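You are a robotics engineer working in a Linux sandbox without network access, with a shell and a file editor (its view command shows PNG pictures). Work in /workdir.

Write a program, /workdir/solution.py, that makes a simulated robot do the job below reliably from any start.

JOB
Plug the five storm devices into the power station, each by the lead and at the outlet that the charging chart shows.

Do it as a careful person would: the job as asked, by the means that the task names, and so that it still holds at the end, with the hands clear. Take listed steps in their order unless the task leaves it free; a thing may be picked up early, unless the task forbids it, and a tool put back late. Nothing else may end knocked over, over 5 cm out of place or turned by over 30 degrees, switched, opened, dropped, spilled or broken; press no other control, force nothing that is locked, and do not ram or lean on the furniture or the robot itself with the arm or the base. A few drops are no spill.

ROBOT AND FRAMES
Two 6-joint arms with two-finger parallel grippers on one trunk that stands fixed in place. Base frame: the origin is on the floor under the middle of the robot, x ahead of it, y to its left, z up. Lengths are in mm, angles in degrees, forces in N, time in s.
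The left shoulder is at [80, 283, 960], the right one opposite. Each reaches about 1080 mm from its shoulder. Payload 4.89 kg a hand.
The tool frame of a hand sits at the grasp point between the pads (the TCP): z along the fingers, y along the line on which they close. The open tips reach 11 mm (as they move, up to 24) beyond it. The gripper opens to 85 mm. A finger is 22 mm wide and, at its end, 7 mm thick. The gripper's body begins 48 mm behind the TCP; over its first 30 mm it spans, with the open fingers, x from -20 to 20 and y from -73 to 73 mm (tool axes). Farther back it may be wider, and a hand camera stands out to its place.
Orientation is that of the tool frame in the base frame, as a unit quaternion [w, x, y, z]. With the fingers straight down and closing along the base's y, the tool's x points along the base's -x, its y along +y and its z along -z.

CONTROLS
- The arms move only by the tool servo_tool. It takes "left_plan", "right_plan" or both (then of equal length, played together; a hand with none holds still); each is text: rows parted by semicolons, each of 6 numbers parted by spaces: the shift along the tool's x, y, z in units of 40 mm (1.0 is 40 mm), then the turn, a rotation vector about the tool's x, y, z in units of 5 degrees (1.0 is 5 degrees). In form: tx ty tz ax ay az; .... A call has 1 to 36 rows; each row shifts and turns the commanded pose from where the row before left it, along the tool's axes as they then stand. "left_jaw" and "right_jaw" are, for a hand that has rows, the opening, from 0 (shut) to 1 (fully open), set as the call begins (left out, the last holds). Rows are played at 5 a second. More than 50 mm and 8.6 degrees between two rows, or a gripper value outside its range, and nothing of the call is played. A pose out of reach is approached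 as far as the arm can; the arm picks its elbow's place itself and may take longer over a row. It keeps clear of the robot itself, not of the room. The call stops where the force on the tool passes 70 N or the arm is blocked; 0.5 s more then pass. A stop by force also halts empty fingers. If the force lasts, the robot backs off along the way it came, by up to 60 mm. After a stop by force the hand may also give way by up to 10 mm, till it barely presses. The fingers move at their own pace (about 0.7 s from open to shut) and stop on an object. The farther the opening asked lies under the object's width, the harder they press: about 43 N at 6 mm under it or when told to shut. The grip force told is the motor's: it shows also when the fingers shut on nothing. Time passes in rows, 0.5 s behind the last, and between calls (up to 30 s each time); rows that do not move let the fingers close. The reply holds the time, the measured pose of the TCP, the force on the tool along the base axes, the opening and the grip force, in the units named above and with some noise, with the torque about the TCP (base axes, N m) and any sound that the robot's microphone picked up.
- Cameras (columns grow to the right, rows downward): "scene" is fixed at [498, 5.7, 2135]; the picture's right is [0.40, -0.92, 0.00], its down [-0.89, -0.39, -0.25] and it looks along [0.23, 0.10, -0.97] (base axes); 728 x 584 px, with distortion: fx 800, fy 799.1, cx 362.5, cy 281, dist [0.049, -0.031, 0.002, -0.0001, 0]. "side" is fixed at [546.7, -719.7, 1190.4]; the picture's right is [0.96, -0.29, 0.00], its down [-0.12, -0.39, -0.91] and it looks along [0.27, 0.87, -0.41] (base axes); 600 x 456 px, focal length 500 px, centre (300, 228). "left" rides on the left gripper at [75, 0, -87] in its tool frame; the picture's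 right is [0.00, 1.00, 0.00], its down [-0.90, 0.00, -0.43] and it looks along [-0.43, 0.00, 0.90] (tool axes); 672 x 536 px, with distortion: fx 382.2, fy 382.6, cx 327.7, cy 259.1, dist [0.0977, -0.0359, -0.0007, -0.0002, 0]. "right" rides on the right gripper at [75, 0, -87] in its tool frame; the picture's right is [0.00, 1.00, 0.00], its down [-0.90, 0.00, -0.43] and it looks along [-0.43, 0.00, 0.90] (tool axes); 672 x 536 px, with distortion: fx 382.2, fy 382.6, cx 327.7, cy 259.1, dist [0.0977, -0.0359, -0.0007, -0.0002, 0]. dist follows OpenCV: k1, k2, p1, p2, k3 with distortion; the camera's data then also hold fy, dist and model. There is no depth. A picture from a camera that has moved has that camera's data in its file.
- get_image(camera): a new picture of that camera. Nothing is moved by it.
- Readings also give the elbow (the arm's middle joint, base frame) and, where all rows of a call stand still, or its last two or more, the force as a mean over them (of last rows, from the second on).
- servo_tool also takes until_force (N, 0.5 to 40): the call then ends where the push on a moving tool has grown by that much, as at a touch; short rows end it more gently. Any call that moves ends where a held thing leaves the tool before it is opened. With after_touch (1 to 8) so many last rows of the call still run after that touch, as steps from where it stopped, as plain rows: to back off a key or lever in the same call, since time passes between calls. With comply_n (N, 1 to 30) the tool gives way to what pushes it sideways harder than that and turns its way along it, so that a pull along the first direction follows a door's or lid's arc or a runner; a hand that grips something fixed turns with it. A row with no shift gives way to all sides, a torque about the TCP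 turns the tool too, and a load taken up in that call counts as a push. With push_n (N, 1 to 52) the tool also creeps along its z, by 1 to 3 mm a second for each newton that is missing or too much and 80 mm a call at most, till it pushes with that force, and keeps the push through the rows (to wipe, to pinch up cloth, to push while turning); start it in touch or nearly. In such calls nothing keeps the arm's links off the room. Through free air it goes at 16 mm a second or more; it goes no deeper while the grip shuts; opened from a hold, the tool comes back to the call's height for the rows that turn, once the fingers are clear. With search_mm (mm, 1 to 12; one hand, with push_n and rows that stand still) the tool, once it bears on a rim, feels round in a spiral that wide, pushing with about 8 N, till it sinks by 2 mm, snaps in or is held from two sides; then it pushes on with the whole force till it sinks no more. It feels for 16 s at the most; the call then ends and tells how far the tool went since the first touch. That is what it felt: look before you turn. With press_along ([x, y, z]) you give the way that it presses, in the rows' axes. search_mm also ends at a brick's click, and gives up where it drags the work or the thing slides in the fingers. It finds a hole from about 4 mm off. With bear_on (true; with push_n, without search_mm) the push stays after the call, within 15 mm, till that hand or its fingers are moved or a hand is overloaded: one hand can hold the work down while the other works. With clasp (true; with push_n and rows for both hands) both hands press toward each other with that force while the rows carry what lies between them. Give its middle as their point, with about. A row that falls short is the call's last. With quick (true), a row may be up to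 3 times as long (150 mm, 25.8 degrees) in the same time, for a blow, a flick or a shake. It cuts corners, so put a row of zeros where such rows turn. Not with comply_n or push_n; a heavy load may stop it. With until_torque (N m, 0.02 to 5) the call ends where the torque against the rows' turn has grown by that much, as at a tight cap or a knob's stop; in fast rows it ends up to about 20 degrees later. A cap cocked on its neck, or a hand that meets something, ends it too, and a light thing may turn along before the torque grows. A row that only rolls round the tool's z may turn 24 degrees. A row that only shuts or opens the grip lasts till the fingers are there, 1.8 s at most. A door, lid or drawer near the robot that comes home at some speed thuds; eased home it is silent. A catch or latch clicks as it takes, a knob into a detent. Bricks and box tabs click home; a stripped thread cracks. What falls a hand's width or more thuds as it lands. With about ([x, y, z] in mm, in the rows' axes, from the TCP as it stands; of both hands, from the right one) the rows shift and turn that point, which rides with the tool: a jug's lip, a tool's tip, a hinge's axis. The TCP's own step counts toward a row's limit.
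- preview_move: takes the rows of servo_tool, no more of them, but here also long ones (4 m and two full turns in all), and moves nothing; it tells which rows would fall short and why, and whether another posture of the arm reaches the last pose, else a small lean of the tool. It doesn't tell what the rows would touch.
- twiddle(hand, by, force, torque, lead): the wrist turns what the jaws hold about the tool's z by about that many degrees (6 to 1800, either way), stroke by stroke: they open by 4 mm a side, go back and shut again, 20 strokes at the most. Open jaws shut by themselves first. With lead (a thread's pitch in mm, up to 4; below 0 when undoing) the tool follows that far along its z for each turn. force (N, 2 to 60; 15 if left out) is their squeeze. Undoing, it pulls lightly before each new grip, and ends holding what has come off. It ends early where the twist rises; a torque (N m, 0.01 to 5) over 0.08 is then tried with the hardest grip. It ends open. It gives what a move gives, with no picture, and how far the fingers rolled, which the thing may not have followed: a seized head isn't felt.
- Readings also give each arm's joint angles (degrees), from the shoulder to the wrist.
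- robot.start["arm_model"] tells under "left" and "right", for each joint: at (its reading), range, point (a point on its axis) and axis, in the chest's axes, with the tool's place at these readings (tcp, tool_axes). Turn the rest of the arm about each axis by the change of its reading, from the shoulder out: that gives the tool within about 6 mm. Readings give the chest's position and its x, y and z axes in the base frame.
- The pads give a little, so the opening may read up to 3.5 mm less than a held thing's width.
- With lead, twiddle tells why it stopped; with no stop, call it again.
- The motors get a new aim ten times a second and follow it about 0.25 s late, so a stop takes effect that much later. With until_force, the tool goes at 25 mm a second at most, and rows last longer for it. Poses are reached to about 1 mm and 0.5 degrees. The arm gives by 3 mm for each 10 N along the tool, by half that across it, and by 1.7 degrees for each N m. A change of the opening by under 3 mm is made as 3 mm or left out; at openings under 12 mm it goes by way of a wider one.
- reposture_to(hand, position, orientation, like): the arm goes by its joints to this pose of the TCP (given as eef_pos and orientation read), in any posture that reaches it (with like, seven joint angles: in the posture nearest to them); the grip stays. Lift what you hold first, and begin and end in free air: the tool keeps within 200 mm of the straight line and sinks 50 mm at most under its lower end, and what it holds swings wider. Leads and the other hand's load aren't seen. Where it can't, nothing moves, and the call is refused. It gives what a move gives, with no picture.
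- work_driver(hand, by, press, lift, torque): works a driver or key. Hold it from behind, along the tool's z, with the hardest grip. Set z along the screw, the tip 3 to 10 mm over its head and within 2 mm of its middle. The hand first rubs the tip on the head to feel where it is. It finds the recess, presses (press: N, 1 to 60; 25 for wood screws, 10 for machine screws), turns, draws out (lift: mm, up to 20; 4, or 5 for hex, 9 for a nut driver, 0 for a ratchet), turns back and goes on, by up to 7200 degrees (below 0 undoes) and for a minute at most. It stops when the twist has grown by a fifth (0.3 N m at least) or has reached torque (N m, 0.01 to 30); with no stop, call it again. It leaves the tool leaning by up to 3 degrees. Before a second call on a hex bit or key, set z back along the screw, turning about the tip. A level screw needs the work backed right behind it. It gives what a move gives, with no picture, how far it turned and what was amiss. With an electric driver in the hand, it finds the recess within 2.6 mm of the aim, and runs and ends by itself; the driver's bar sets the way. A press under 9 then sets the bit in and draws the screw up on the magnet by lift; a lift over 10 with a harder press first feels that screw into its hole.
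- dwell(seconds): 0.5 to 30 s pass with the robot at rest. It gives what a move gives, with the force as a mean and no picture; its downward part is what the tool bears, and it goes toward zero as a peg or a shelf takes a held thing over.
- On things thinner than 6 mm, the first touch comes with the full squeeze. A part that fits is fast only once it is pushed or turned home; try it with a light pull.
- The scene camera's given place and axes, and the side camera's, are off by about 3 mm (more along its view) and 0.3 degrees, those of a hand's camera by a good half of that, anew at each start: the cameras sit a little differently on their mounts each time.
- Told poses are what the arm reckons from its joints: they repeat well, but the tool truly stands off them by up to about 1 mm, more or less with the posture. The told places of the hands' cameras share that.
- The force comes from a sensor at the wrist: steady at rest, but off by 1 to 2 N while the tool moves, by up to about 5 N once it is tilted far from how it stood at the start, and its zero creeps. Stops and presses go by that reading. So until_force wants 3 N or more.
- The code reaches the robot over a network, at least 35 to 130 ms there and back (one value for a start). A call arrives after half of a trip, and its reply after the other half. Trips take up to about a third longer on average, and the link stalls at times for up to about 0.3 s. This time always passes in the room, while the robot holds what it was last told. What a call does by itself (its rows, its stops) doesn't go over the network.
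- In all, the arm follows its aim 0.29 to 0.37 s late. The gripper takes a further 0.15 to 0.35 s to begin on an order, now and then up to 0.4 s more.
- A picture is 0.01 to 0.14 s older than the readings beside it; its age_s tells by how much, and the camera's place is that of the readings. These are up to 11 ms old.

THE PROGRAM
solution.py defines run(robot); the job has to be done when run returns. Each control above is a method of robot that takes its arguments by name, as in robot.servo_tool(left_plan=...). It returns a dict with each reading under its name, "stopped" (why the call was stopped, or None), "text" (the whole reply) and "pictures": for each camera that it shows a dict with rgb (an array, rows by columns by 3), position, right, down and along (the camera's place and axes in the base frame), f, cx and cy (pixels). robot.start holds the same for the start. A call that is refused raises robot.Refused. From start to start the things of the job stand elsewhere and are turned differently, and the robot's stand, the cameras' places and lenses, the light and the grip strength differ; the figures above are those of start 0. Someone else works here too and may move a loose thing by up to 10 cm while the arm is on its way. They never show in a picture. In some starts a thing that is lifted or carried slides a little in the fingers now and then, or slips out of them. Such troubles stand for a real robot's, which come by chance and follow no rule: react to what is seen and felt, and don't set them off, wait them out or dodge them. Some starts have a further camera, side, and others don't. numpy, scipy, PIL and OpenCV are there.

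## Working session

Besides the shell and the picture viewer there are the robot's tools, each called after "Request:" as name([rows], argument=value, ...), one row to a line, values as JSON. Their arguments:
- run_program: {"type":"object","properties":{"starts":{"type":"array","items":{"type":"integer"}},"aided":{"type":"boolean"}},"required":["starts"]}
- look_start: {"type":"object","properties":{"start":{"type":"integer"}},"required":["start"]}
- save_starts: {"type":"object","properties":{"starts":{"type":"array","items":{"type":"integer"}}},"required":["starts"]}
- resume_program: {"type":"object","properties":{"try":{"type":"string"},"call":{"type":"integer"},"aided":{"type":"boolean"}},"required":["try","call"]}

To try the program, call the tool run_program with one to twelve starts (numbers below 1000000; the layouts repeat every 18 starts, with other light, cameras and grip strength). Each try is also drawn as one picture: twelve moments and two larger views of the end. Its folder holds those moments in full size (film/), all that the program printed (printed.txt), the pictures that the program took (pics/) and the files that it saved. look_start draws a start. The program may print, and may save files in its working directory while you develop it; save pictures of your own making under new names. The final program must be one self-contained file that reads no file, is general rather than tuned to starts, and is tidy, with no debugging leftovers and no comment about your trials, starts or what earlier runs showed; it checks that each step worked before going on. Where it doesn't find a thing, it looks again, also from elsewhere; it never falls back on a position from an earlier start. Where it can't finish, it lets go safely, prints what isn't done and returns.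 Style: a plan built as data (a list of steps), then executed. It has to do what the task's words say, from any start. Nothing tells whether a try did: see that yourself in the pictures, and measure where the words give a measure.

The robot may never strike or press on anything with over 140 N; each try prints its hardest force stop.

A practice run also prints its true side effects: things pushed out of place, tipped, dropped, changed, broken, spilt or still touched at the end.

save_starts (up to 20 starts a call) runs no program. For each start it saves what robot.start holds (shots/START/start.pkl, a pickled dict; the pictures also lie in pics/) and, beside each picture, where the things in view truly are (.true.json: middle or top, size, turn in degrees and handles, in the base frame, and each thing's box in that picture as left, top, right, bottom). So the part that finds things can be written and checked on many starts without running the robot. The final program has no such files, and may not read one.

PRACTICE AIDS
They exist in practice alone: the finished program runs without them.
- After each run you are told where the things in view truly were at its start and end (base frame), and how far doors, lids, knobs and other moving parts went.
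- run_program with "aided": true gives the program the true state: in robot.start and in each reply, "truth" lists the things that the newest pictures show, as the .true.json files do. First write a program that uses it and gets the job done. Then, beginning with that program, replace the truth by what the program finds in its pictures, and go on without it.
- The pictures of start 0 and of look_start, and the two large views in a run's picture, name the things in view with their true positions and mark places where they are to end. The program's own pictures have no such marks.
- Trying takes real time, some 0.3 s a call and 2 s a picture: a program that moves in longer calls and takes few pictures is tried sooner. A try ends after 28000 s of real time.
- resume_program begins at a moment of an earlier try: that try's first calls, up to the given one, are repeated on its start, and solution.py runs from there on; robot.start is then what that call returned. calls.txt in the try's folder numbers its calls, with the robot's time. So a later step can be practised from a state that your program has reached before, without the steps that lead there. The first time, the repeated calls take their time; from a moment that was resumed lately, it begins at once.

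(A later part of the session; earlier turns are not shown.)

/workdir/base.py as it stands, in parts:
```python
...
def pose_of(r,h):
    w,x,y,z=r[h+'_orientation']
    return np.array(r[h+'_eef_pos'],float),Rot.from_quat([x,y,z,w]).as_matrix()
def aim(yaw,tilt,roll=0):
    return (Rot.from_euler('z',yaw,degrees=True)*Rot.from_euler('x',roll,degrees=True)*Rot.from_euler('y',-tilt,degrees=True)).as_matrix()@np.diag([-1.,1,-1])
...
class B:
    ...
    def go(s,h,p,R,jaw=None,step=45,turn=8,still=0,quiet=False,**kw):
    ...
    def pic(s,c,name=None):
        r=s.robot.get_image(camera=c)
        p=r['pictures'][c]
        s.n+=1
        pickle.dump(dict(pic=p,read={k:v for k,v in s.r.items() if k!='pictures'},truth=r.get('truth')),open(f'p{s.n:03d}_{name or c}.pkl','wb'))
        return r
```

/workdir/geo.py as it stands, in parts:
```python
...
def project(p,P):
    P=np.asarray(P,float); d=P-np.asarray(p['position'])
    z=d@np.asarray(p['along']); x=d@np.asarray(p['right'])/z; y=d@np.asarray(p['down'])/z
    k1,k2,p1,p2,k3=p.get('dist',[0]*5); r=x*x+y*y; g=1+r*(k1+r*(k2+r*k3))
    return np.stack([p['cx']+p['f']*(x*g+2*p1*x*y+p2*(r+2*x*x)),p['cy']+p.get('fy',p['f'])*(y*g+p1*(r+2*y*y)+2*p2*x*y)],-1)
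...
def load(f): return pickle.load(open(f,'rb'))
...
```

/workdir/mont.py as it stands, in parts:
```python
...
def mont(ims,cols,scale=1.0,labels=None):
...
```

View /workdir/v/a.png

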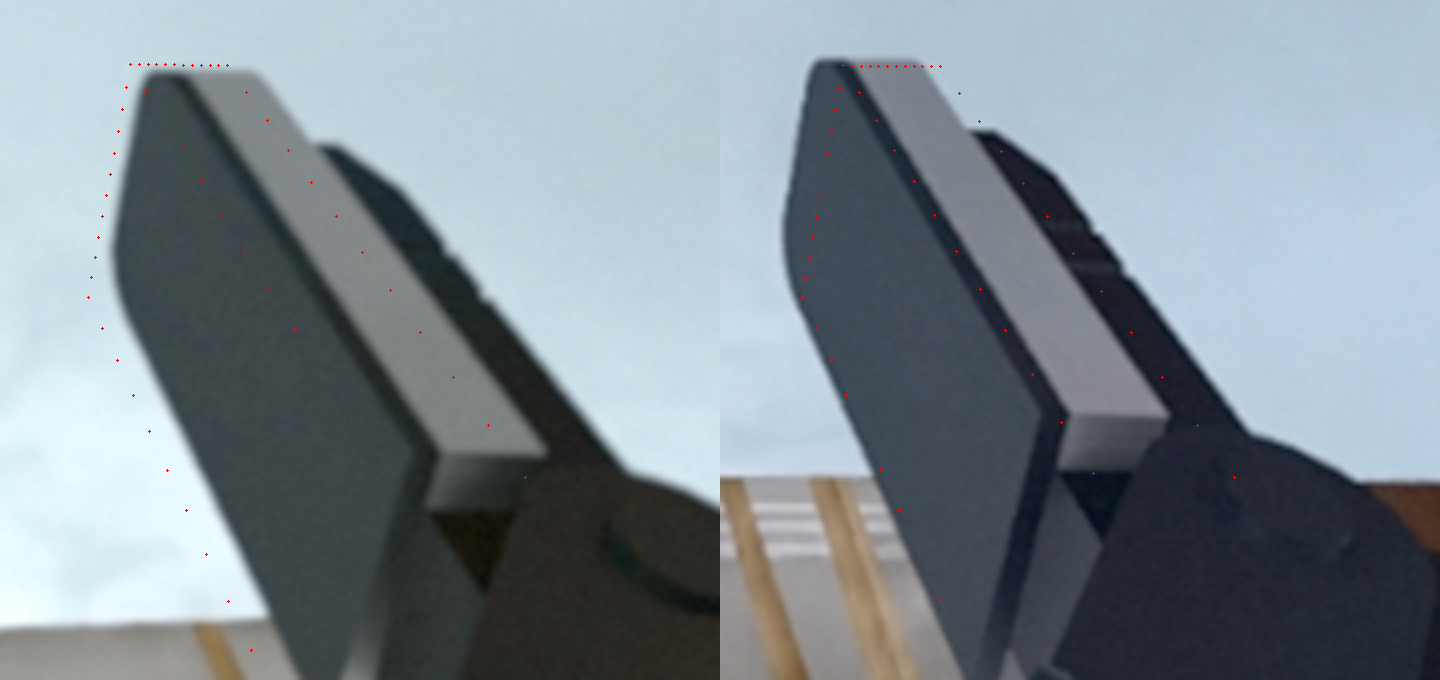

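```bash
cd /workdir && cat > cal.py <<'EOF'
from geo import *
from base import pose_of
from scipy.optimize import minimize
from scipy.ndimage import map_coordinates
def fit(p,q,Q,E):
    g=cv2.GaussianBlur(np.sqrt(p['rgb'].astype(np.float32).mean(2)),(0,0),0.8)
    pts=[];nn=[]
    for a,b,n in E:
        for s in (1,-1):
            m=np.array([1,s,1]); pts.append(np.linspace(a,b,14)*m); nn.append(np.tile(np.array(n)*m,(14,1)))
    pts=np.vstack(pts); nn=np.vstack(nn)*0.45
    def sc(o,each=False):
        o=np.atleast_2d(o)[:,None]
        v=[map_coordinates(g,np.moveaxis(project(p,q+(pts+k*nn-o)@Q.T)[...,::-1],-1,0),order=1) for k in(1,-1)]
        return (v[0]-v[1]).reshape(-1,len(E),28).mean(2) if each else (v[0]-v[1]).mean(1)
    G=np.stack(np.meshgrid(*[np.arange(-6,6.1,0.75)]*3),-1).reshape(-1,3)
    o=G[np.argmax(sc(G))]
    r=minimize(lambda o:-sc(o)[0],o,method='Nelder-Mead',options=dict(initial_simplex=np.vstack([o,o+0.4*np.eye(3)]),xatol=0.02,fatol=1e-4))
    return r.x,-r.fun,sc(r.x,True)[0]
if __name__=='__main__':
  for y3,z1,x2 in ((44.2,11,-11),(43.9,11,-11),(44.5,11,-11),(44.2,10.4,-11),(44.2,11.6,-11)):
    E=[((-7,42.6,z1),(7,42.6,z1),(0,-0.6,1)),((x2,42.6,-14),(x2,42.6,5),(-1,-0.6,0)),((11,y3,-22),(11,y3,7),(0,1,0))]
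    O=[];S=[]
    for s in range(38):
        d=load(f'shots/{s}/start.pkl')
        for h in('left','right'):
            q,Q=pose_of(d,h); o,v,e=fit(d['pictures'][h],q,Q,E); O.append(o); S.append(e)
    O=np.array(O);S=np.array(S); print(y3,z1,x2,'mean',O.mean(0).round(2),'med',np.median(O,0).round(2),'sd',O.std(0).round(2),'score',S.mean(0).round(3),S.mean().round(3),S.mean(1).min().round(2))
  print(np.round(O[:20],1).tolist())
  print([np.round(pose_of(d,h)[1].T@(np.array(d['pictures'][h]['position'])-pose_of(d,h)[0]),1).tolist() for d in [load(f'shots/{s}/start.pkl') for s in range(6)] for h in ('left',)],[(d['pictures']['left']['f'],d['pictures']['left']['cy'],d['pictures']['left']['rgb'].shape) for d in [load(f'shots/{s}/start.pkl') for s in range(6)]])
EOF
python cal.py
```

```text
44.2 11 -11 mean [ 0.01  0.11 -1.38] med [-0.23  0.08 -1.65] sd [1.49 1.08 2.23] score [4.565 3.117 4.891] 4.191 2.64
43.9 11 -11 mean [-0.37  0.08 -1.28] med [-0.68  0.03 -1.4 ] sd [1.5  1.09 2.24] score [4.582 3.252 4.903] 4.246 2.66
44.5 11 -11 mean [ 0.38  0.14 -1.46] med [ 0.11  0.12 -1.84] sd [1.5  1.09 2.25] score [4.525 2.761 4.746] 4.01 2.52
44.2 10.4 -11 mean [ 0.01  0.11 -1.98] med [-0.23  0.08 -2.26] sd [1.49 1.08 2.23] score [4.567 3.096 4.779] 4.147 2.6
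44.2 11.6 -11 mean [ 0.01  0.12 -0.82] med [-0.25  0.07 -1.1 ] sd [1.49 1.08 2.23] score [4.57  3.145 4.933] 4.216 2.69
[[1.5, -0.6, 1.2], [-2.3, 0.1, 2.4], [1.2, -1.4, 0.3], [-0.7, -1.4, 0.1], [-1.8, 1.9, 7.2], [-0.4, -0.1, 0.5], [-0.6, 0.6, 0.5], [-0.6, -1.6, 0.5], [-3.3, -0.3, 1.1], [1.1, 1.0, -1.4], [-1.1, 2.1, 1.8], [-0.1, 0.4, -0.3], [-1.4, -1.5, 0.3], [-1.7, 0.5, -1.4], [-1.1, -0.7, 0.1], [0.2, 0.9, -3.6], [1.4, 1.5, -2.9], [3.3, 0.4, -4.0], [1.0, -1.3, -3.2], [0.4, 1.4, -2.0]]
[[75.2, 0.3, -85.9], [75.0, 0.2, -86.2], [74.9, 0.1, -86.3], [75.2, -0.2, -86.4], [74.9, 0.0, -86.0], [75.1, 0.0, -86.1]] [(382.2, 259.1, (536, 672, 3)), (382.2, 259.1, (536, 672, 3)), (382.2, 259.1, (536, 672, 3)), (382.2, 259.1, (536, 672, 3)), (382.2, 259.1, (536, 672, 3)), (382.2, 259.1, (536, 672, 3))]
```

```bash
cd /workdir && cat base.py > solution.py; cat >> solution.py <<'EOF'
PARK={'left':[520,430,1000],'right':[520,-430,1000]}
def run(robot):
    b=B(robot); T={}
    b.go('right',PARK['right'],aim(0,18),quiet=True)
    for h,ys in (('left',(400,200,0)),('right',(-400,-200))):
        s=1 if h=='left' else -1
        b.go(h,[720,s*400,960],aim(0,-10),jaw=1,still=2,quiet=True); b.pic(h,'cal')
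        for y in ys:
            b.go(h,[635,y,1000],aim(0,18),jaw=1,still=1,quiet=True); r=b.pic(h,'survey')
            T.update({(t['name'],t['centre'][1]):t for t in r['truth']})
            if y==0:
                b.go(h,[700,y,1000],aim(0,55),still=1,quiet=True); b.pic(h,'chart')
        if h=='left': b.go(h,PARK[h],aim(0,18),quiet=True)
    for h in ('right','left'):
        s=1 if h=='left' else -1
        P=[t for t in T.values() if 'plug' in t['name'] and s*np.sin(np.radians(t['yaw']+90))>0]
        for t in sorted(P,key=lambda t:abs(t['centre'][1])):
            R=aim((t['yaw']+270)%360-180,8)
            b.go(h,np.array(t['centre'])-R@[75,0,-86+225],R,jaw=0.35,still=1,quiet=True); b.pic(h,'over_'+t['name'].replace(' ','_'))
        b.go(h,PARK[h],aim(0,18),quiet=True)
EOF
```

```text
(no output)
```

Request:
run_program(starts=[5,9,11,14,15,17,30,32], aided=true)

```text
start 5: the program ran to its end; ended at 49 s after 40 calls; force stops 0; side effects: none; picture: runs/020_start5/film.png
truly, at the start (base frame, mm): red lead middle [789.0, 124.0, 742.0]; red wide plug middle [779.0, -118.0, 745.0], turned 178.0 degrees; red narrow plug middle [799.0, 364.0, 745.0], turned -2.0 degrees; blue lead middle [822.0, -136.0, 742.0]; blue wide plug middle [828.0, 135.0, 745.0], turned -1.0 degrees; blue narrow plug middle [816.0, -406.0, 745.0], turned 179.0 degrees; green lead middle [731.0, -126.0, 742.0]; green wide plug middle [706.0, 171.0, 745.0], turned 7.0 degrees; green narrow plug middle [769.0, -422.0, 745.0], turned -174.0 degrees; white lead middle [748.0, -48.0, 743.0]; white round plug middle [724.0, -348.0, 746.0], turned 175.0 degrees; white round plug middle [770.0, 253.0, 746.0], turned -4.0 degrees; orange lead middle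 [662.0, -228.0, 742.0]; orange round plug middle [638.0, -7.0, 746.0], turned 6.0 degrees; orange round plug middle [687.0, -448.0, 746.0], turned -174.0 degrees; searchlight middle [909.0, -291.0, 794.0], turned -90.0 degrees
truly, at the end (base frame, mm): red lead middle [789.0, 124.0, 742.0]; red wide plug middle [779.0, -118.0, 745.0], turned 178.0 degrees; red narrow plug middle [799.0, 364.0, 745.0], turned -2.0 degrees; blue lead middle [822.0, -136.0, 742.0]; blue wide plug middle [828.0, 135.0, 745.0], turned -1.0 degrees; blue narrow plug middle [816.0, -406.0, 745.0], turned 179.0 degrees; green lead middle [731.0, -126.0, 742.0]; green wide plug middle [706.0, 171.0, 745.0], turned 7.0 degrees; green narrow plug middle [769.0, -422.0, 745.0], turned -174.0 degrees; white lead middle [748.0, -48.0, 743.0]; white round plug middle [724.0, -348.0, 746.0], turned 175.0 degrees; white round plug middle [770.0, 253.0, 746.0], turned -4.0 degrees; orange lead middle [662.0, -228.0, 742.0]; orange round plug middle [638.0, -7.0, 746.0], turned 6.0 degrees; orange round plug middle [687.0, -448.0, 746.0], turned -174.0 degrees; battery fan middle [879.0, 344.0, 821.0], turned -75.0 degrees

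start 9: the program ran to its end; ended at 47 s after 40 calls; force stops 0; side effects: none; picture: runs/020_start9/film.png
truly, at the start (base frame, mm): red lead middle [815.0, 150.0, 742.0]; red wide plug middle [769.0, -80.0, 746.0], turned 151.0 degrees; red narrow plug middle [834.0, 388.0, 745.0], turned -7.0 degrees; blue lead middle [770.0, -54.0, 743.0]; blue wide plug middle [834.0, 209.0, 746.0], turned -12.0 degrees; blue narrow plug middle [723.0, -318.0, 745.0], turned 168.0 degrees; green lead middle [802.0, -194.0, 742.0]; green wide plug middle [771.0, 105.0, 745.0], turned 0.0 degrees; green narrow plug middle [836.0, -493.0, 745.0], turned -174.0 degrees; white lead middle [706.0, 126.0, 742.0]; white round plug middle [718.0, -176.0, 746.0], turned -178.0 degrees; white round plug middle [695.0, 428.0, 746.0], turned 2.0 degrees; orange lead middle [646.0, -134.0, 742.0]; orange round plug middle [613.0, 85.0, 746.0], turned 9.0 degrees; orange round plug middle [680.0, -353.0, 746.0], turned -171.0 degrees; weather radio middle [878.0, 182.0, 810.0], turned -90.0 degrees
truly, at the end (base frame, mm): red lead middle [815.0, 150.0, 742.0]; red wide plug middle [769.0, -80.0, 746.0], turned 151.0 degrees; red narrow plug middle [834.0, 388.0, 745.0], turned -7.0 degrees; blue lead middle [770.0, -54.0, 743.0]; blue wide plug middle [834.0, 209.0, 746.0], turned -12.0 degrees; blue narrow plug middle [723.0, -318.0, 745.0], turned 168.0 degrees; green lead middle [802.0, -194.0, 742.0]; green wide plug middle [771.0, 105.0, 745.0], turned 0.0 degrees; green narrow plug middle [836.0, -493.0, 745.0], turned -174.0 degrees; white lead middle [706.0, 126.0, 742.0]; white round plug middle [718.0, -176.0, 746.0], turned -178.0 degrees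; white round plug middle [695.0, 428.0, 746.0], turned 2.0 degrees; orange lead middle [646.0, -134.0, 742.0]; orange round plug middle [613.0, 85.0, 746.0], turned 9.0 degrees; orange round plug middle [680.0, -353.0, 746.0], turned -171.0 degrees

start 11: the program ran to its end; ended at 48 s after 40 calls; force stops 0; side effects: none; picture: runs/020_start11/film.png
truly, at the start (base frame, mm): red lead middle [781.0, 174.0, 743.0]; red wide plug middle [774.0, -67.0, 747.0], turned 177.0 degrees; red narrow plug middle [783.0, 415.0, 745.0], turned 0.0 degrees; blue lead middle [748.0, -26.0, 742.0]; blue wide plug middle [696.0, 240.0, 746.0], turned 14.0 degrees; blue narrow plug middle [798.0, -292.0, 745.0], turned -169.0 degrees; green lead middle [809.0, -235.0, 742.0]; green wide plug middle [764.0, 63.0, 745.0], turned 9.0 degrees; green narrow plug middle [856.0, -531.0, 745.0], turned -171.0 degrees; white lead middle [693.0, 62.0, 743.0]; white round plug middle [665.0, -238.0, 746.0], turned 176.0 degrees; white round plug middle [720.0, 363.0, 746.0], turned -5.0 degrees; orange lead middle [681.0, -189.0, 742.0]; orange round plug middle [647.0, 30.0, 746.0], turned 9.0 degrees; orange round plug middle [717.0, -408.0, 746.0], turned -171.0 degrees; battery fan middle [871.0, 333.0, 821.0], turned -89.0 degrees
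truly, at the end (base frame, mm): red lead middle [781.0, 174.0, 743.0]; red wide plug middle [774.0, -67.0, 747.0], turned 177.0 degrees; red narrow plug middle [783.0, 415.0, 745.0], turned 0.0 degrees; blue lead middle [748.0, -26.0, 742.0]; blue wide plug middle [696.0, 240.0, 746.0], turned 14.0 degrees; blue narrow plug middle [798.0, -292.0, 745.0], turned -169.0 degrees; green lead middle [809.0, -235.0, 742.0]; green wide plug middle [764.0, 63.0, 745.0], turned 9.0 degrees; green narrow plug middle [856.0, -531.0, 745.0], turned -171.0 degrees; white lead middle [693.0, 62.0, 743.0]; white round plug middle [665.0, -238.0, 746.0], turned 176.0 degrees; white round plug middle [720.0, 363.0, 746.0], turned -5.0 degrees; orange lead middle [681.0, -189.0, 742.0]; orange round plug middle [647.0, 30.0, 746.0], turned 9.0 degrees; orange round plug middle [717.0, -408.0, 746.0], turned -171.0 degrees; battery fan middle [871.0, 333.0, 821.0], turned -89.0 degrees

start 14: the program ran to its end; ended at 45 s after 40 calls; force stops 0; side effects: none; picture: runs/020_start14/film.png
truly, at the start (base frame, mm): red lead middle [740.0, 91.0, 743.0]; red wide plug middle [801.0, -143.0, 746.0], turned -161.0 degrees; red narrow plug middle [692.0, 327.0, 745.0], turned 11.0 degrees; blue lead middle [823.0, -29.0, 742.0]; blue wide plug middle [819.0, 243.0, 745.0], turned 1.0 degrees; blue narrow plug middle [828.0, -299.0, 745.0], turned -179.0 degrees; green lead middle [771.0, -173.0, 742.0]; green wide plug middle [762.0, 122.0, 745.0], turned 12.0 degrees; green narrow plug middle [776.0, -470.0, 745.0], turned -178.0 degrees; white lead middle [692.0, 96.0, 742.0]; white round plug middle [724.0, -203.0, 746.0], turned -175.0 degrees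; white round plug middle [672.0, 396.0, 746.0], turned 5.0 degrees; orange lead middle [739.0, -90.0, 743.0]; orange round plug middle [699.0, 127.0, 746.0], turned 13.0 degrees; orange round plug middle [790.0, -304.0, 746.0], turned -171.0 degrees; walkie-talkie middle [896.0, -366.0, 823.0], turned -95.0 degrees
truly, at the end (base frame, mm): red lead middle [740.0, 91.0, 743.0]; red wide plug middle [801.0, -143.0, 746.0], turned -161.0 degrees; red narrow plug middle [692.0, 327.0, 745.0], turned 11.0 degrees; blue lead middle [823.0, -29.0, 742.0]; blue wide plug middle [819.0, 243.0, 745.0], turned 1.0 degrees; blue narrow plug middle [828.0, -299.0, 745.0], turned -179.0 degrees; green lead middle [771.0, -173.0, 742.0]; green wide plug middle [762.0, 122.0, 745.0], turned 12.0 degrees; green narrow plug middle [776.0, -470.0, 745.0], turned -178.0 degrees; white lead middle [692.0, 96.0, 742.0]; white round plug middle [724.0, -203.0, 746.0], turned -175.0 degrees; white round plug middle [672.0, 396.0, 746.0], turned 5.0 degrees; orange lead middle [739.0, -90.0, 743.0]; orange round plug middle [699.0, 127.0, 746.0], turned 13.0 degrees; orange round plug middle [790.0, -304.0, 746.0], turned -171.0 degrees; battery fan middle [875.0, 352.0, 821.0], turned -76.0 degrees

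start 15: the program ran to its end; ended at 51 s after 40 calls; force stops 0; side effects: none; picture: runs/020_start15/film.png
truly, at the start (base frame, mm): red lead middle [843.0, 299.0, 742.0]; red wide plug middle [832.0, 58.0, 745.0], turned 178.0 degrees; red narrow plug middle [853.0, 539.0, 745.0], turned -2.0 degrees; blue lead middle [870.0, 59.0, 742.0]; blue wide plug middle [872.0, 330.0, 745.0], turned 0.0 degrees; blue narrow plug middle [870.0, -211.0, 745.0], turned 180.0 degrees; green lead middle [803.0, 88.0, 742.0]; green wide plug middle [797.0, 389.0, 745.0], turned 1.0 degrees; green narrow plug middle [812.0, -212.0, 745.0], turned -179.0 degrees; white lead middle [705.0, 146.0, 743.0]; white round plug middle [678.0, -153.0, 746.0], turned 173.0 degrees; white round plug middle [749.0, 442.0, 746.0], turned -7.0 degrees; orange lead middle [741.0, 90.0, 742.0]; orange round plug middle [705.0, 308.0, 746.0], turned 4.0 degrees; orange round plug middle [774.0, -129.0, 746.0], turned -171.0 degrees
truly, at the end (base frame, mm): red lead middle [843.0, 299.0, 742.0]; red wide plug middle [832.0, 58.0, 745.0], turned 178.0 degrees; red narrow plug middle [853.0, 539.0, 745.0], turned -2.0 degrees; blue lead middle [870.0, 59.0, 742.0]; blue wide plug middle [872.0, 330.0, 745.0], turned 0.0 degrees; blue narrow plug middle [870.0, -211.0, 745.0], turned 180.0 degrees; green lead middle [803.0, 88.0, 742.0]; green wide plug middle [797.0, 389.0, 745.0], turned 1.0 degrees; green narrow plug middle [812.0, -212.0, 745.0], turned -179.0 degrees; white lead middle [705.0, 146.0, 743.0]; white round plug middle [678.0, -153.0, 746.0], turned 173.0 degrees; white round plug middle [749.0, 442.0, 746.0], turned -7.0 degrees; orange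 lead middle [741.0, 90.0, 742.0]; orange round plug middle [705.0, 308.0, 746.0], turned 4.0 degrees; orange round plug middle [774.0, -129.0, 746.0], turned -171.0 degrees

start 17: the program ran to its end; ended at 50 s after 40 calls; force stops 0; side effects: none; picture: runs/020_start17/film.png
truly, at the start (base frame, mm): red lead middle [788.0, 144.0, 742.0]; red wide plug middle [785.0, -98.0, 745.0], turned 179.0 degrees; red narrow plug middle [792.0, 384.0, 745.0], turned -1.0 degrees; blue lead middle [813.0, -107.0, 742.0]; blue wide plug middle [815.0, 165.0, 745.0], turned 0.0 degrees; blue narrow plug middle [811.0, -377.0, 745.0], turned 180.0 degrees; green lead middle [721.0, -146.0, 742.0]; green wide plug middle [684.0, 153.0, 745.0], turned 7.0 degrees; green narrow plug middle [759.0, -444.0, 745.0], turned -173.0 degrees; white lead middle [739.0, 147.0, 742.0]; white round plug middle [729.0, -155.0, 746.0], turned -178.0 degrees; white round plug middle [756.0, 448.0, 746.0], turned -3.0 degrees; orange lead middle [665.0, -209.0, 742.0]; orange round plug middle [670.0, 13.0, 746.0], turned -1.0 degrees; orange round plug middle [661.0, -431.0, 746.0], turned 179.0 degrees; walkie-talkie middle [887.0, -368.0, 823.0], turned -101.0 degrees
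truly, at the end (base frame, mm): red lead middle [788.0, 144.0, 742.0]; red wide plug middle [785.0, -98.0, 745.0], turned 179.0 degrees; red narrow plug middle [792.0, 384.0, 745.0], turned -1.0 degrees; blue lead middle [813.0, -107.0, 742.0]; blue wide plug middle [815.0, 165.0, 745.0], turned 0.0 degrees; blue narrow plug middle [811.0, -377.0, 745.0], turned 180.0 degrees; green lead middle [721.0, -146.0, 742.0]; green wide plug middle [684.0, 153.0, 745.0], turned 7.0 degrees; green narrow plug middle [759.0, -444.0, 745.0], turned -173.0 degrees; white lead middle [739.0, 147.0, 742.0]; white round plug middle [729.0, -155.0, 746.0], turned -178.0 degrees; white round plug middle [756.0, 448.0, 746.0], turned -3.0 degrees; orange lead middle [665.0, -209.0, 742.0]; orange round plug middle [670.0, 13.0, 746.0], turned -1.0 degrees; orange round plug middle [661.0, -431.0, 746.0], turned 179.0 degrees; walkie-talkie middle [887.0, -368.0, 823.0], turned -101.0 degrees

start 30: the program ran to its end; ended at 51 s after 40 calls; force stops 0; side effects: none; picture: runs/020_start30/film.png
truly, at the start (base frame, mm): red lead middle [773.0, 125.0, 742.0]; red wide plug middle [772.0, -117.0, 745.0], turned 180.0 degrees; red narrow plug middle [775.0, 365.0, 745.0], turned 0.0 degrees; blue lead middle [802.0, -64.0, 743.0]; blue wide plug middle [819.0, 205.0, 745.0], turned -4.0 degrees; blue narrow plug middle [781.0, -333.0, 745.0], turned 175.0 degrees; green lead middle [802.0, -110.0, 742.0]; green wide plug middle [764.0, 189.0, 748.0], turned 10.0 degrees; green narrow plug middle [834.0, -408.0, 745.0], turned -173.0 degrees; white lead middle [678.0, 56.0, 742.0]; white round plug middle [650.0, -245.0, 746.0], turned 176.0 degrees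; white round plug middle [708.0, 356.0, 746.0], turned -6.0 degrees; orange lead middle [637.0, -174.0, 742.0]; orange round plug middle [626.0, 48.0, 746.0], turned 3.0 degrees; orange round plug middle [653.0, -395.0, 746.0], turned -175.0 degrees; weather radio middle [873.0, 199.0, 810.0], turned -87.0 degrees
truly, at the end (base frame, mm): red lead middle [773.0, 125.0, 742.0]; red wide plug middle [772.0, -117.0, 745.0], turned 180.0 degrees; red narrow plug middle [775.0, 365.0, 745.0], turned 0.0 degrees; blue lead middle [802.0, -64.0, 743.0]; blue wide plug middle [819.0, 205.0, 745.0], turned -4.0 degrees; blue narrow plug middle [781.0, -333.0, 745.0], turned 175.0 degrees; green lead middle [802.0, -110.0, 742.0]; green wide plug middle [764.0, 189.0, 748.0], turned 10.0 degrees; green narrow plug middle [834.0, -408.0, 745.0], turned -173.0 degrees; white lead middle [678.0, 56.0, 742.0]; white round plug middle [650.0, -245.0, 746.0], turned 176.0 degrees; white round plug middle [708.0, 356.0, 746.0], turned -6.0 degrees; orange lead middle [637.0, -174.0, 742.0]; orange round plug middle [626.0, 48.0, 746.0], turned 3.0 degrees; orange round plug middle [653.0, -395.0, 746.0], turned -175.0 degrees; battery fan middle [891.0, 335.0, 821.0], turned -84.0 degrees

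start 32: the program ran to its end; ended at 48 s after 40 calls; force stops 0; side effects: none; picture: runs/020_start32/film.png
truly, at the start (base frame, mm): red lead middle [740.0, 91.0, 743.0]; red wide plug middle [801.0, -143.0, 746.0], turned -161.0 degrees; red narrow plug middle [692.0, 327.0, 745.0], turned 11.0 degrees; blue lead middle [823.0, -29.0, 742.0]; blue wide plug middle [819.0, 243.0, 745.0], turned 1.0 degrees; blue narrow plug middle [828.0, -299.0, 745.0], turned -179.0 degrees; green lead middle [771.0, -173.0, 742.0]; green wide plug middle [762.0, 122.0, 745.0], turned 12.0 degrees; green narrow plug middle [776.0, -470.0, 745.0], turned -178.0 degrees; white lead middle [692.0, 96.0, 742.0]; white round plug middle [724.0, -203.0, 746.0], turned -175.0 degrees; white round plug middle [672.0, 396.0, 746.0], turned 5.0 degrees; orange lead middle [739.0, -90.0, 743.0]; orange round plug middle [699.0, 127.0, 746.0], turned 13.0 degrees; orange round plug middle [790.0, -304.0, 746.0], turned -171.0 degrees; walkie-talkie middle [896.0, -366.0, 823.0], turned -95.0 degrees
truly, at the end (base frame, mm): red lead middle [740.0, 91.0, 743.0]; red wide plug middle [801.0, -143.0, 746.0], turned -161.0 degrees; red narrow plug middle [692.0, 327.0, 745.0], turned 11.0 degrees; blue lead middle [823.0, -29.0, 742.0]; blue wide plug middle [819.0, 243.0, 745.0], turned 1.0 degrees; blue narrow plug middle [828.0, -299.0, 745.0], turned -179.0 degrees; green lead middle [771.0, -173.0, 742.0]; green wide plug middle [762.0, 122.0, 745.0], turned 12.0 degrees; green narrow plug middle [776.0, -470.0, 745.0], turned -178.0 degrees; white lead middle [692.0, 96.0, 742.0]; white round plug middle [724.0, -203.0, 746.0], turned -175.0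 degrees; white round plug middle [672.0, 396.0, 746.0], turned 5.0 degrees; orange lead middle [739.0, -90.0, 743.0]; orange round plug middle [699.0, 127.0, 746.0], turned 13.0 degrees; orange round plug middle [790.0, -304.0, 746.0], turned -171.0 degrees; battery fan middle [875.0, 352.0, 821.0], turned -76.0 degrees
```

```bash
cd /workdir; python - <<'EOF'
from geo import *; from mont import mont
ims=[];lab=[]
for s,ids in ((14,(2,3,7)),(15,(2,4,8)),(32,(3,7,5))):
    for i in ids:
        x=glob.glob(f'runs/020_start{s}/p{i:03d}*.pkl')[0]
        ims.append(np.ascontiguousarray(load(x)['pic']['rgb'][::-1,::-1,::-1]));lab.append(f'{s} '+x.split('/')[-1][:-4])
a=mont(ims,3,0.72,lab)
ims=[];lab=[]
for s in (14,15,32,9,30):
  for x in sorted(glob.glob(f'runs/020_start{s}/p*over*.pkl')):
    if 'white' in x or ('wide' in x and s in (9,30)):
        ims.append(np.ascontiguousarray(load(x)['pic']['rgb'][:200,230:430,::-1][::-1,::-1]));lab.append(f'{s}')
b=mont(ims,8,0.9,lab)
w=max(a.shape[1],b.shape[1]); cv2.imwrite('v/a.png',np.vstack([np.pad(i,((0,0),(0,w-i.shape[1]),(0,0))) for i in (a,b)]))
EOF
```

```text
(no output)
```

View /workdir/v/a.png

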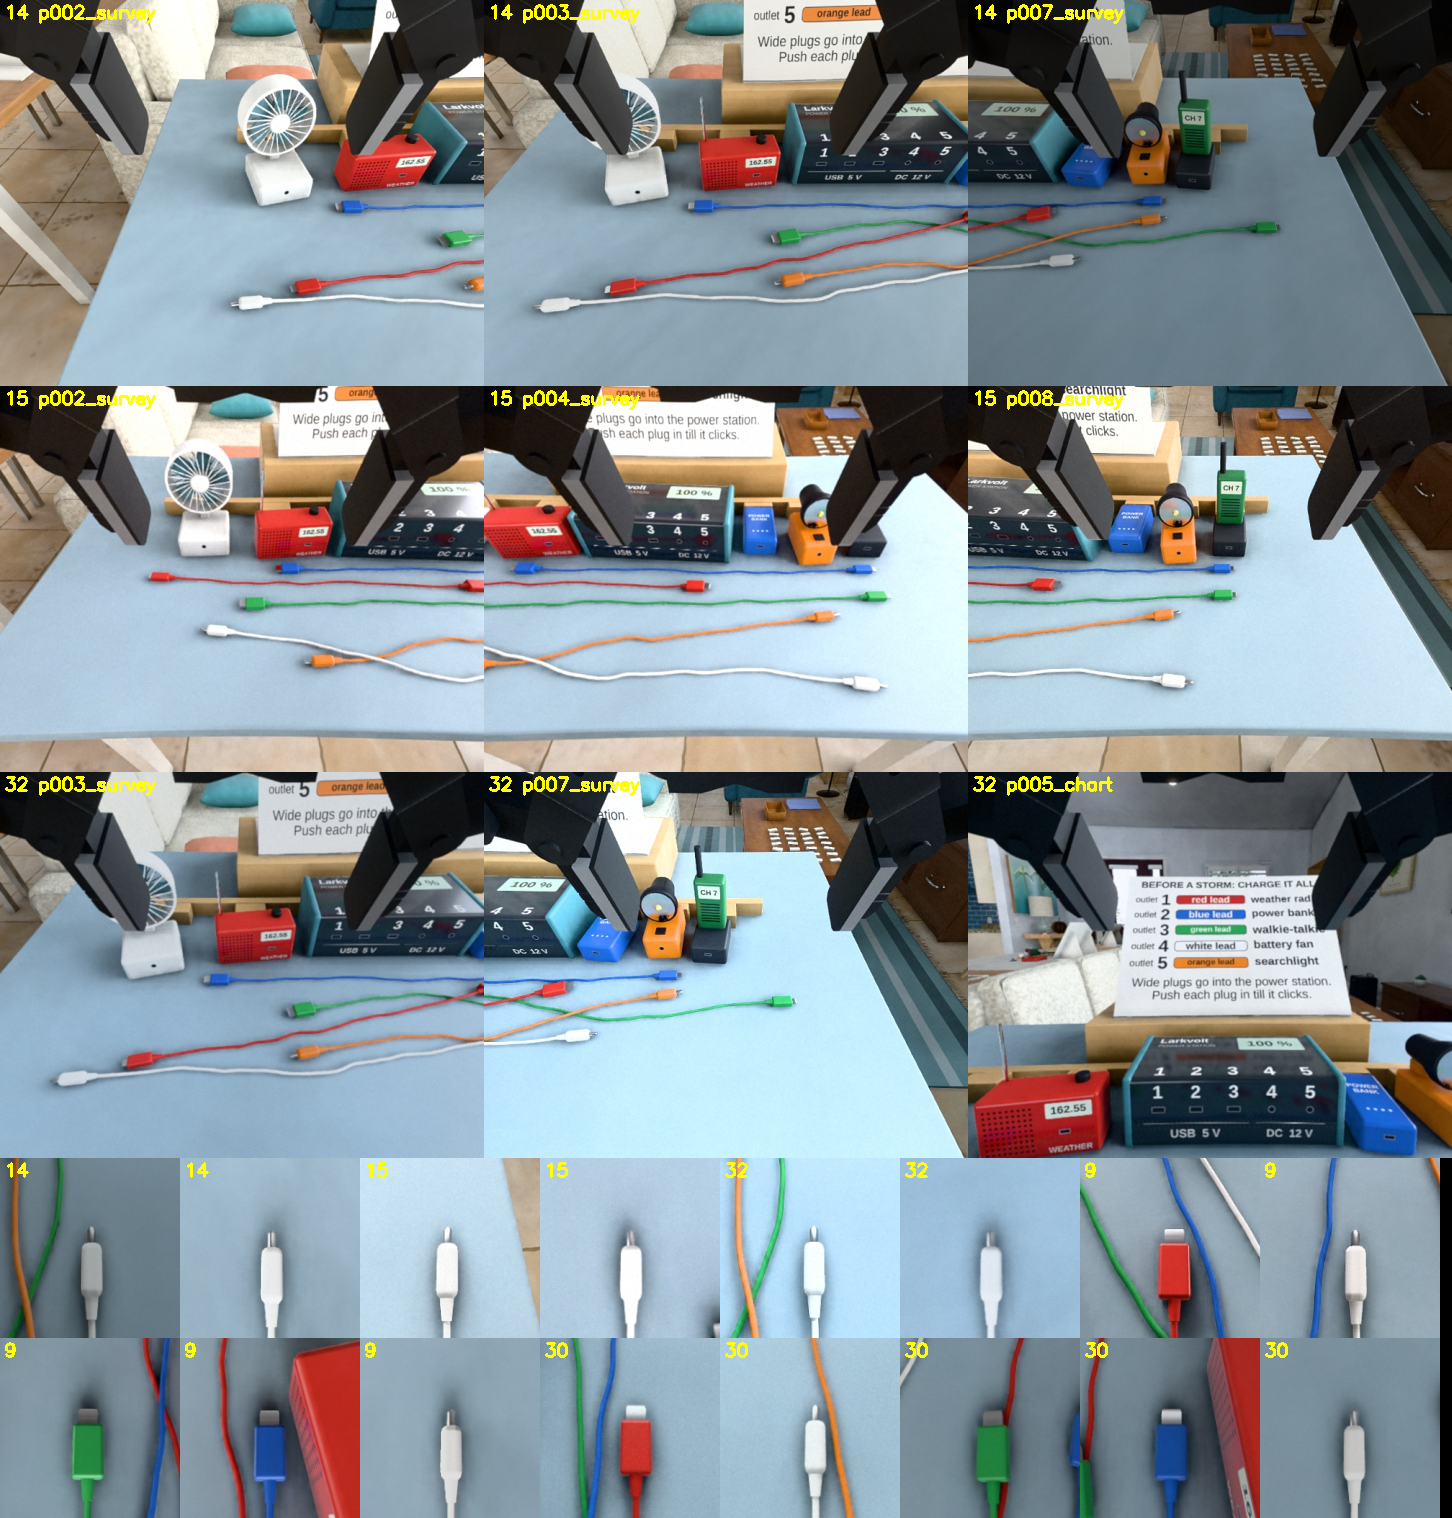

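```bash
cd /workdir && python - <<'EOF'
from geo import *
from base import pose_of
def col(p,P,r=1):
    u,v=project(p,P); 
    if not(5<u<667 and 5<v<310): return None
    return np.median(p['rgb'][int(v)-r:int(v)+r+1,int(u)-r:int(u)+r+1].reshape(-1,3),0)
rows=[]
for x in sorted(glob.glob('runs/020*/p*.pkl')+glob.glob('runs/014*/p*.pkl')+glob.glob('runs/012*/p*.pkl')):
    d=load(x);p=d['pic']
    if not any(k in x for k in('survey','over','dev','near')): continue
    for t in d['truth']:
        c=np.array(t['centre'],float)
        if t['name']=='white round plug' and c[2]<748: P=c+[0,0,5]; Q=[c+[a,0,-6] for a in(-35,35,-50,-25)]; k='plug'
        elif t['name']=='battery fan':
            a=np.radians(t['yaw']+90); n=np.array([np.cos(a),np.sin(a),0]); P=c-45*n+[0,15,0]; P[2]=760; Q=[P+[-a,0,-20] for a in (60,90,120)]; k='fan'
        else: continue
        w=col(p,P); q=[col(p,u,3) for u in Q]; q=[u for u in q if u is not None]
        if w is None or len(q)<2: continue
        q=np.median(q,0); rows.append((k,np.log(w[0]/q[0]),np.log(w[0]/w[2]/q[0]*q[2]),np.log(w[0]/w[1]/q[0]*q[1]),w,q,x[5:28]))
for k in('plug','fan'):
    R=[r for r in rows if r[0]==k]; A=np.array([r[1:4] for r in R]); print(k,len(R),np.percentile(A,[0,5,50,95,100],0).round(2).tolist())
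    for r in sorted(R,key=lambda r:r[2])[:6]: print('  ',np.round(r[1:4],2),r[4],r[5],r[6])
EOF
```

```text
plug 124 [[-0.53, -0.14, -0.53], [0.27, 0.17, 0.09], [0.4, 0.24, 0.15], [0.5, 0.27, 0.17], [0.56, 0.29, 0.2]]
   [-0.53 -0.14 -0.53] [ 75. 146. 105.] [127. 145. 154.] 020_start9/p007_survey.
   [0.39 0.03 0.07] [ 96. 114. 126.] [65.  82.5 88. ] 020_start14/p007_survey
   [0.42 0.04 0.06] [187. 229. 255.] [123.  160.5 175. ] 020_start32/p007_survey
   [-0.02  0.06  0.02] [132. 150. 160.] [135.  156.5 174.5] 012_start2/p006_near.pk
   [0.35 0.11 0.02] [215. 219. 225.] [151.  157.5 177. ] 020_start5/p010_over_wh
   [0.38 0.15 0.08] [225. 229. 236.] [153.5 169.5 187.5] 020_start5/p007_survey.
fan 31 [[-0.11, 0.16, 0.07], [-0.08, 0.19, 0.12], [0.24, 0.22, 0.13], [0.45, 0.25, 0.15], [0.5, 0.26, 0.17]]
   [0.14 0.16 0.07] [208. 207. 211.] [181. 194. 216.] 014_start7/p030_over_re
   [0.02 0.19 0.12] [181. 184. 187.] [177. 202. 221.] 020_start5/p017_over_wh
   [0.22 0.2  0.13] [224. 227. 231.] [180. 207. 226.] 020_start5/p018_over_re
   [0.13 0.2  0.13] [133. 137. 138.] [117. 137. 148.] 020_start30/p017_over_w
   [0.09 0.2  0.12] [182. 182. 185.] [167. 189. 207.] 014_start7/p001_survey.
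   [-0.11  0.2   0.12] [122. 135. 138.] [136. 170. 188.] 020_start11/p016_over_b
```

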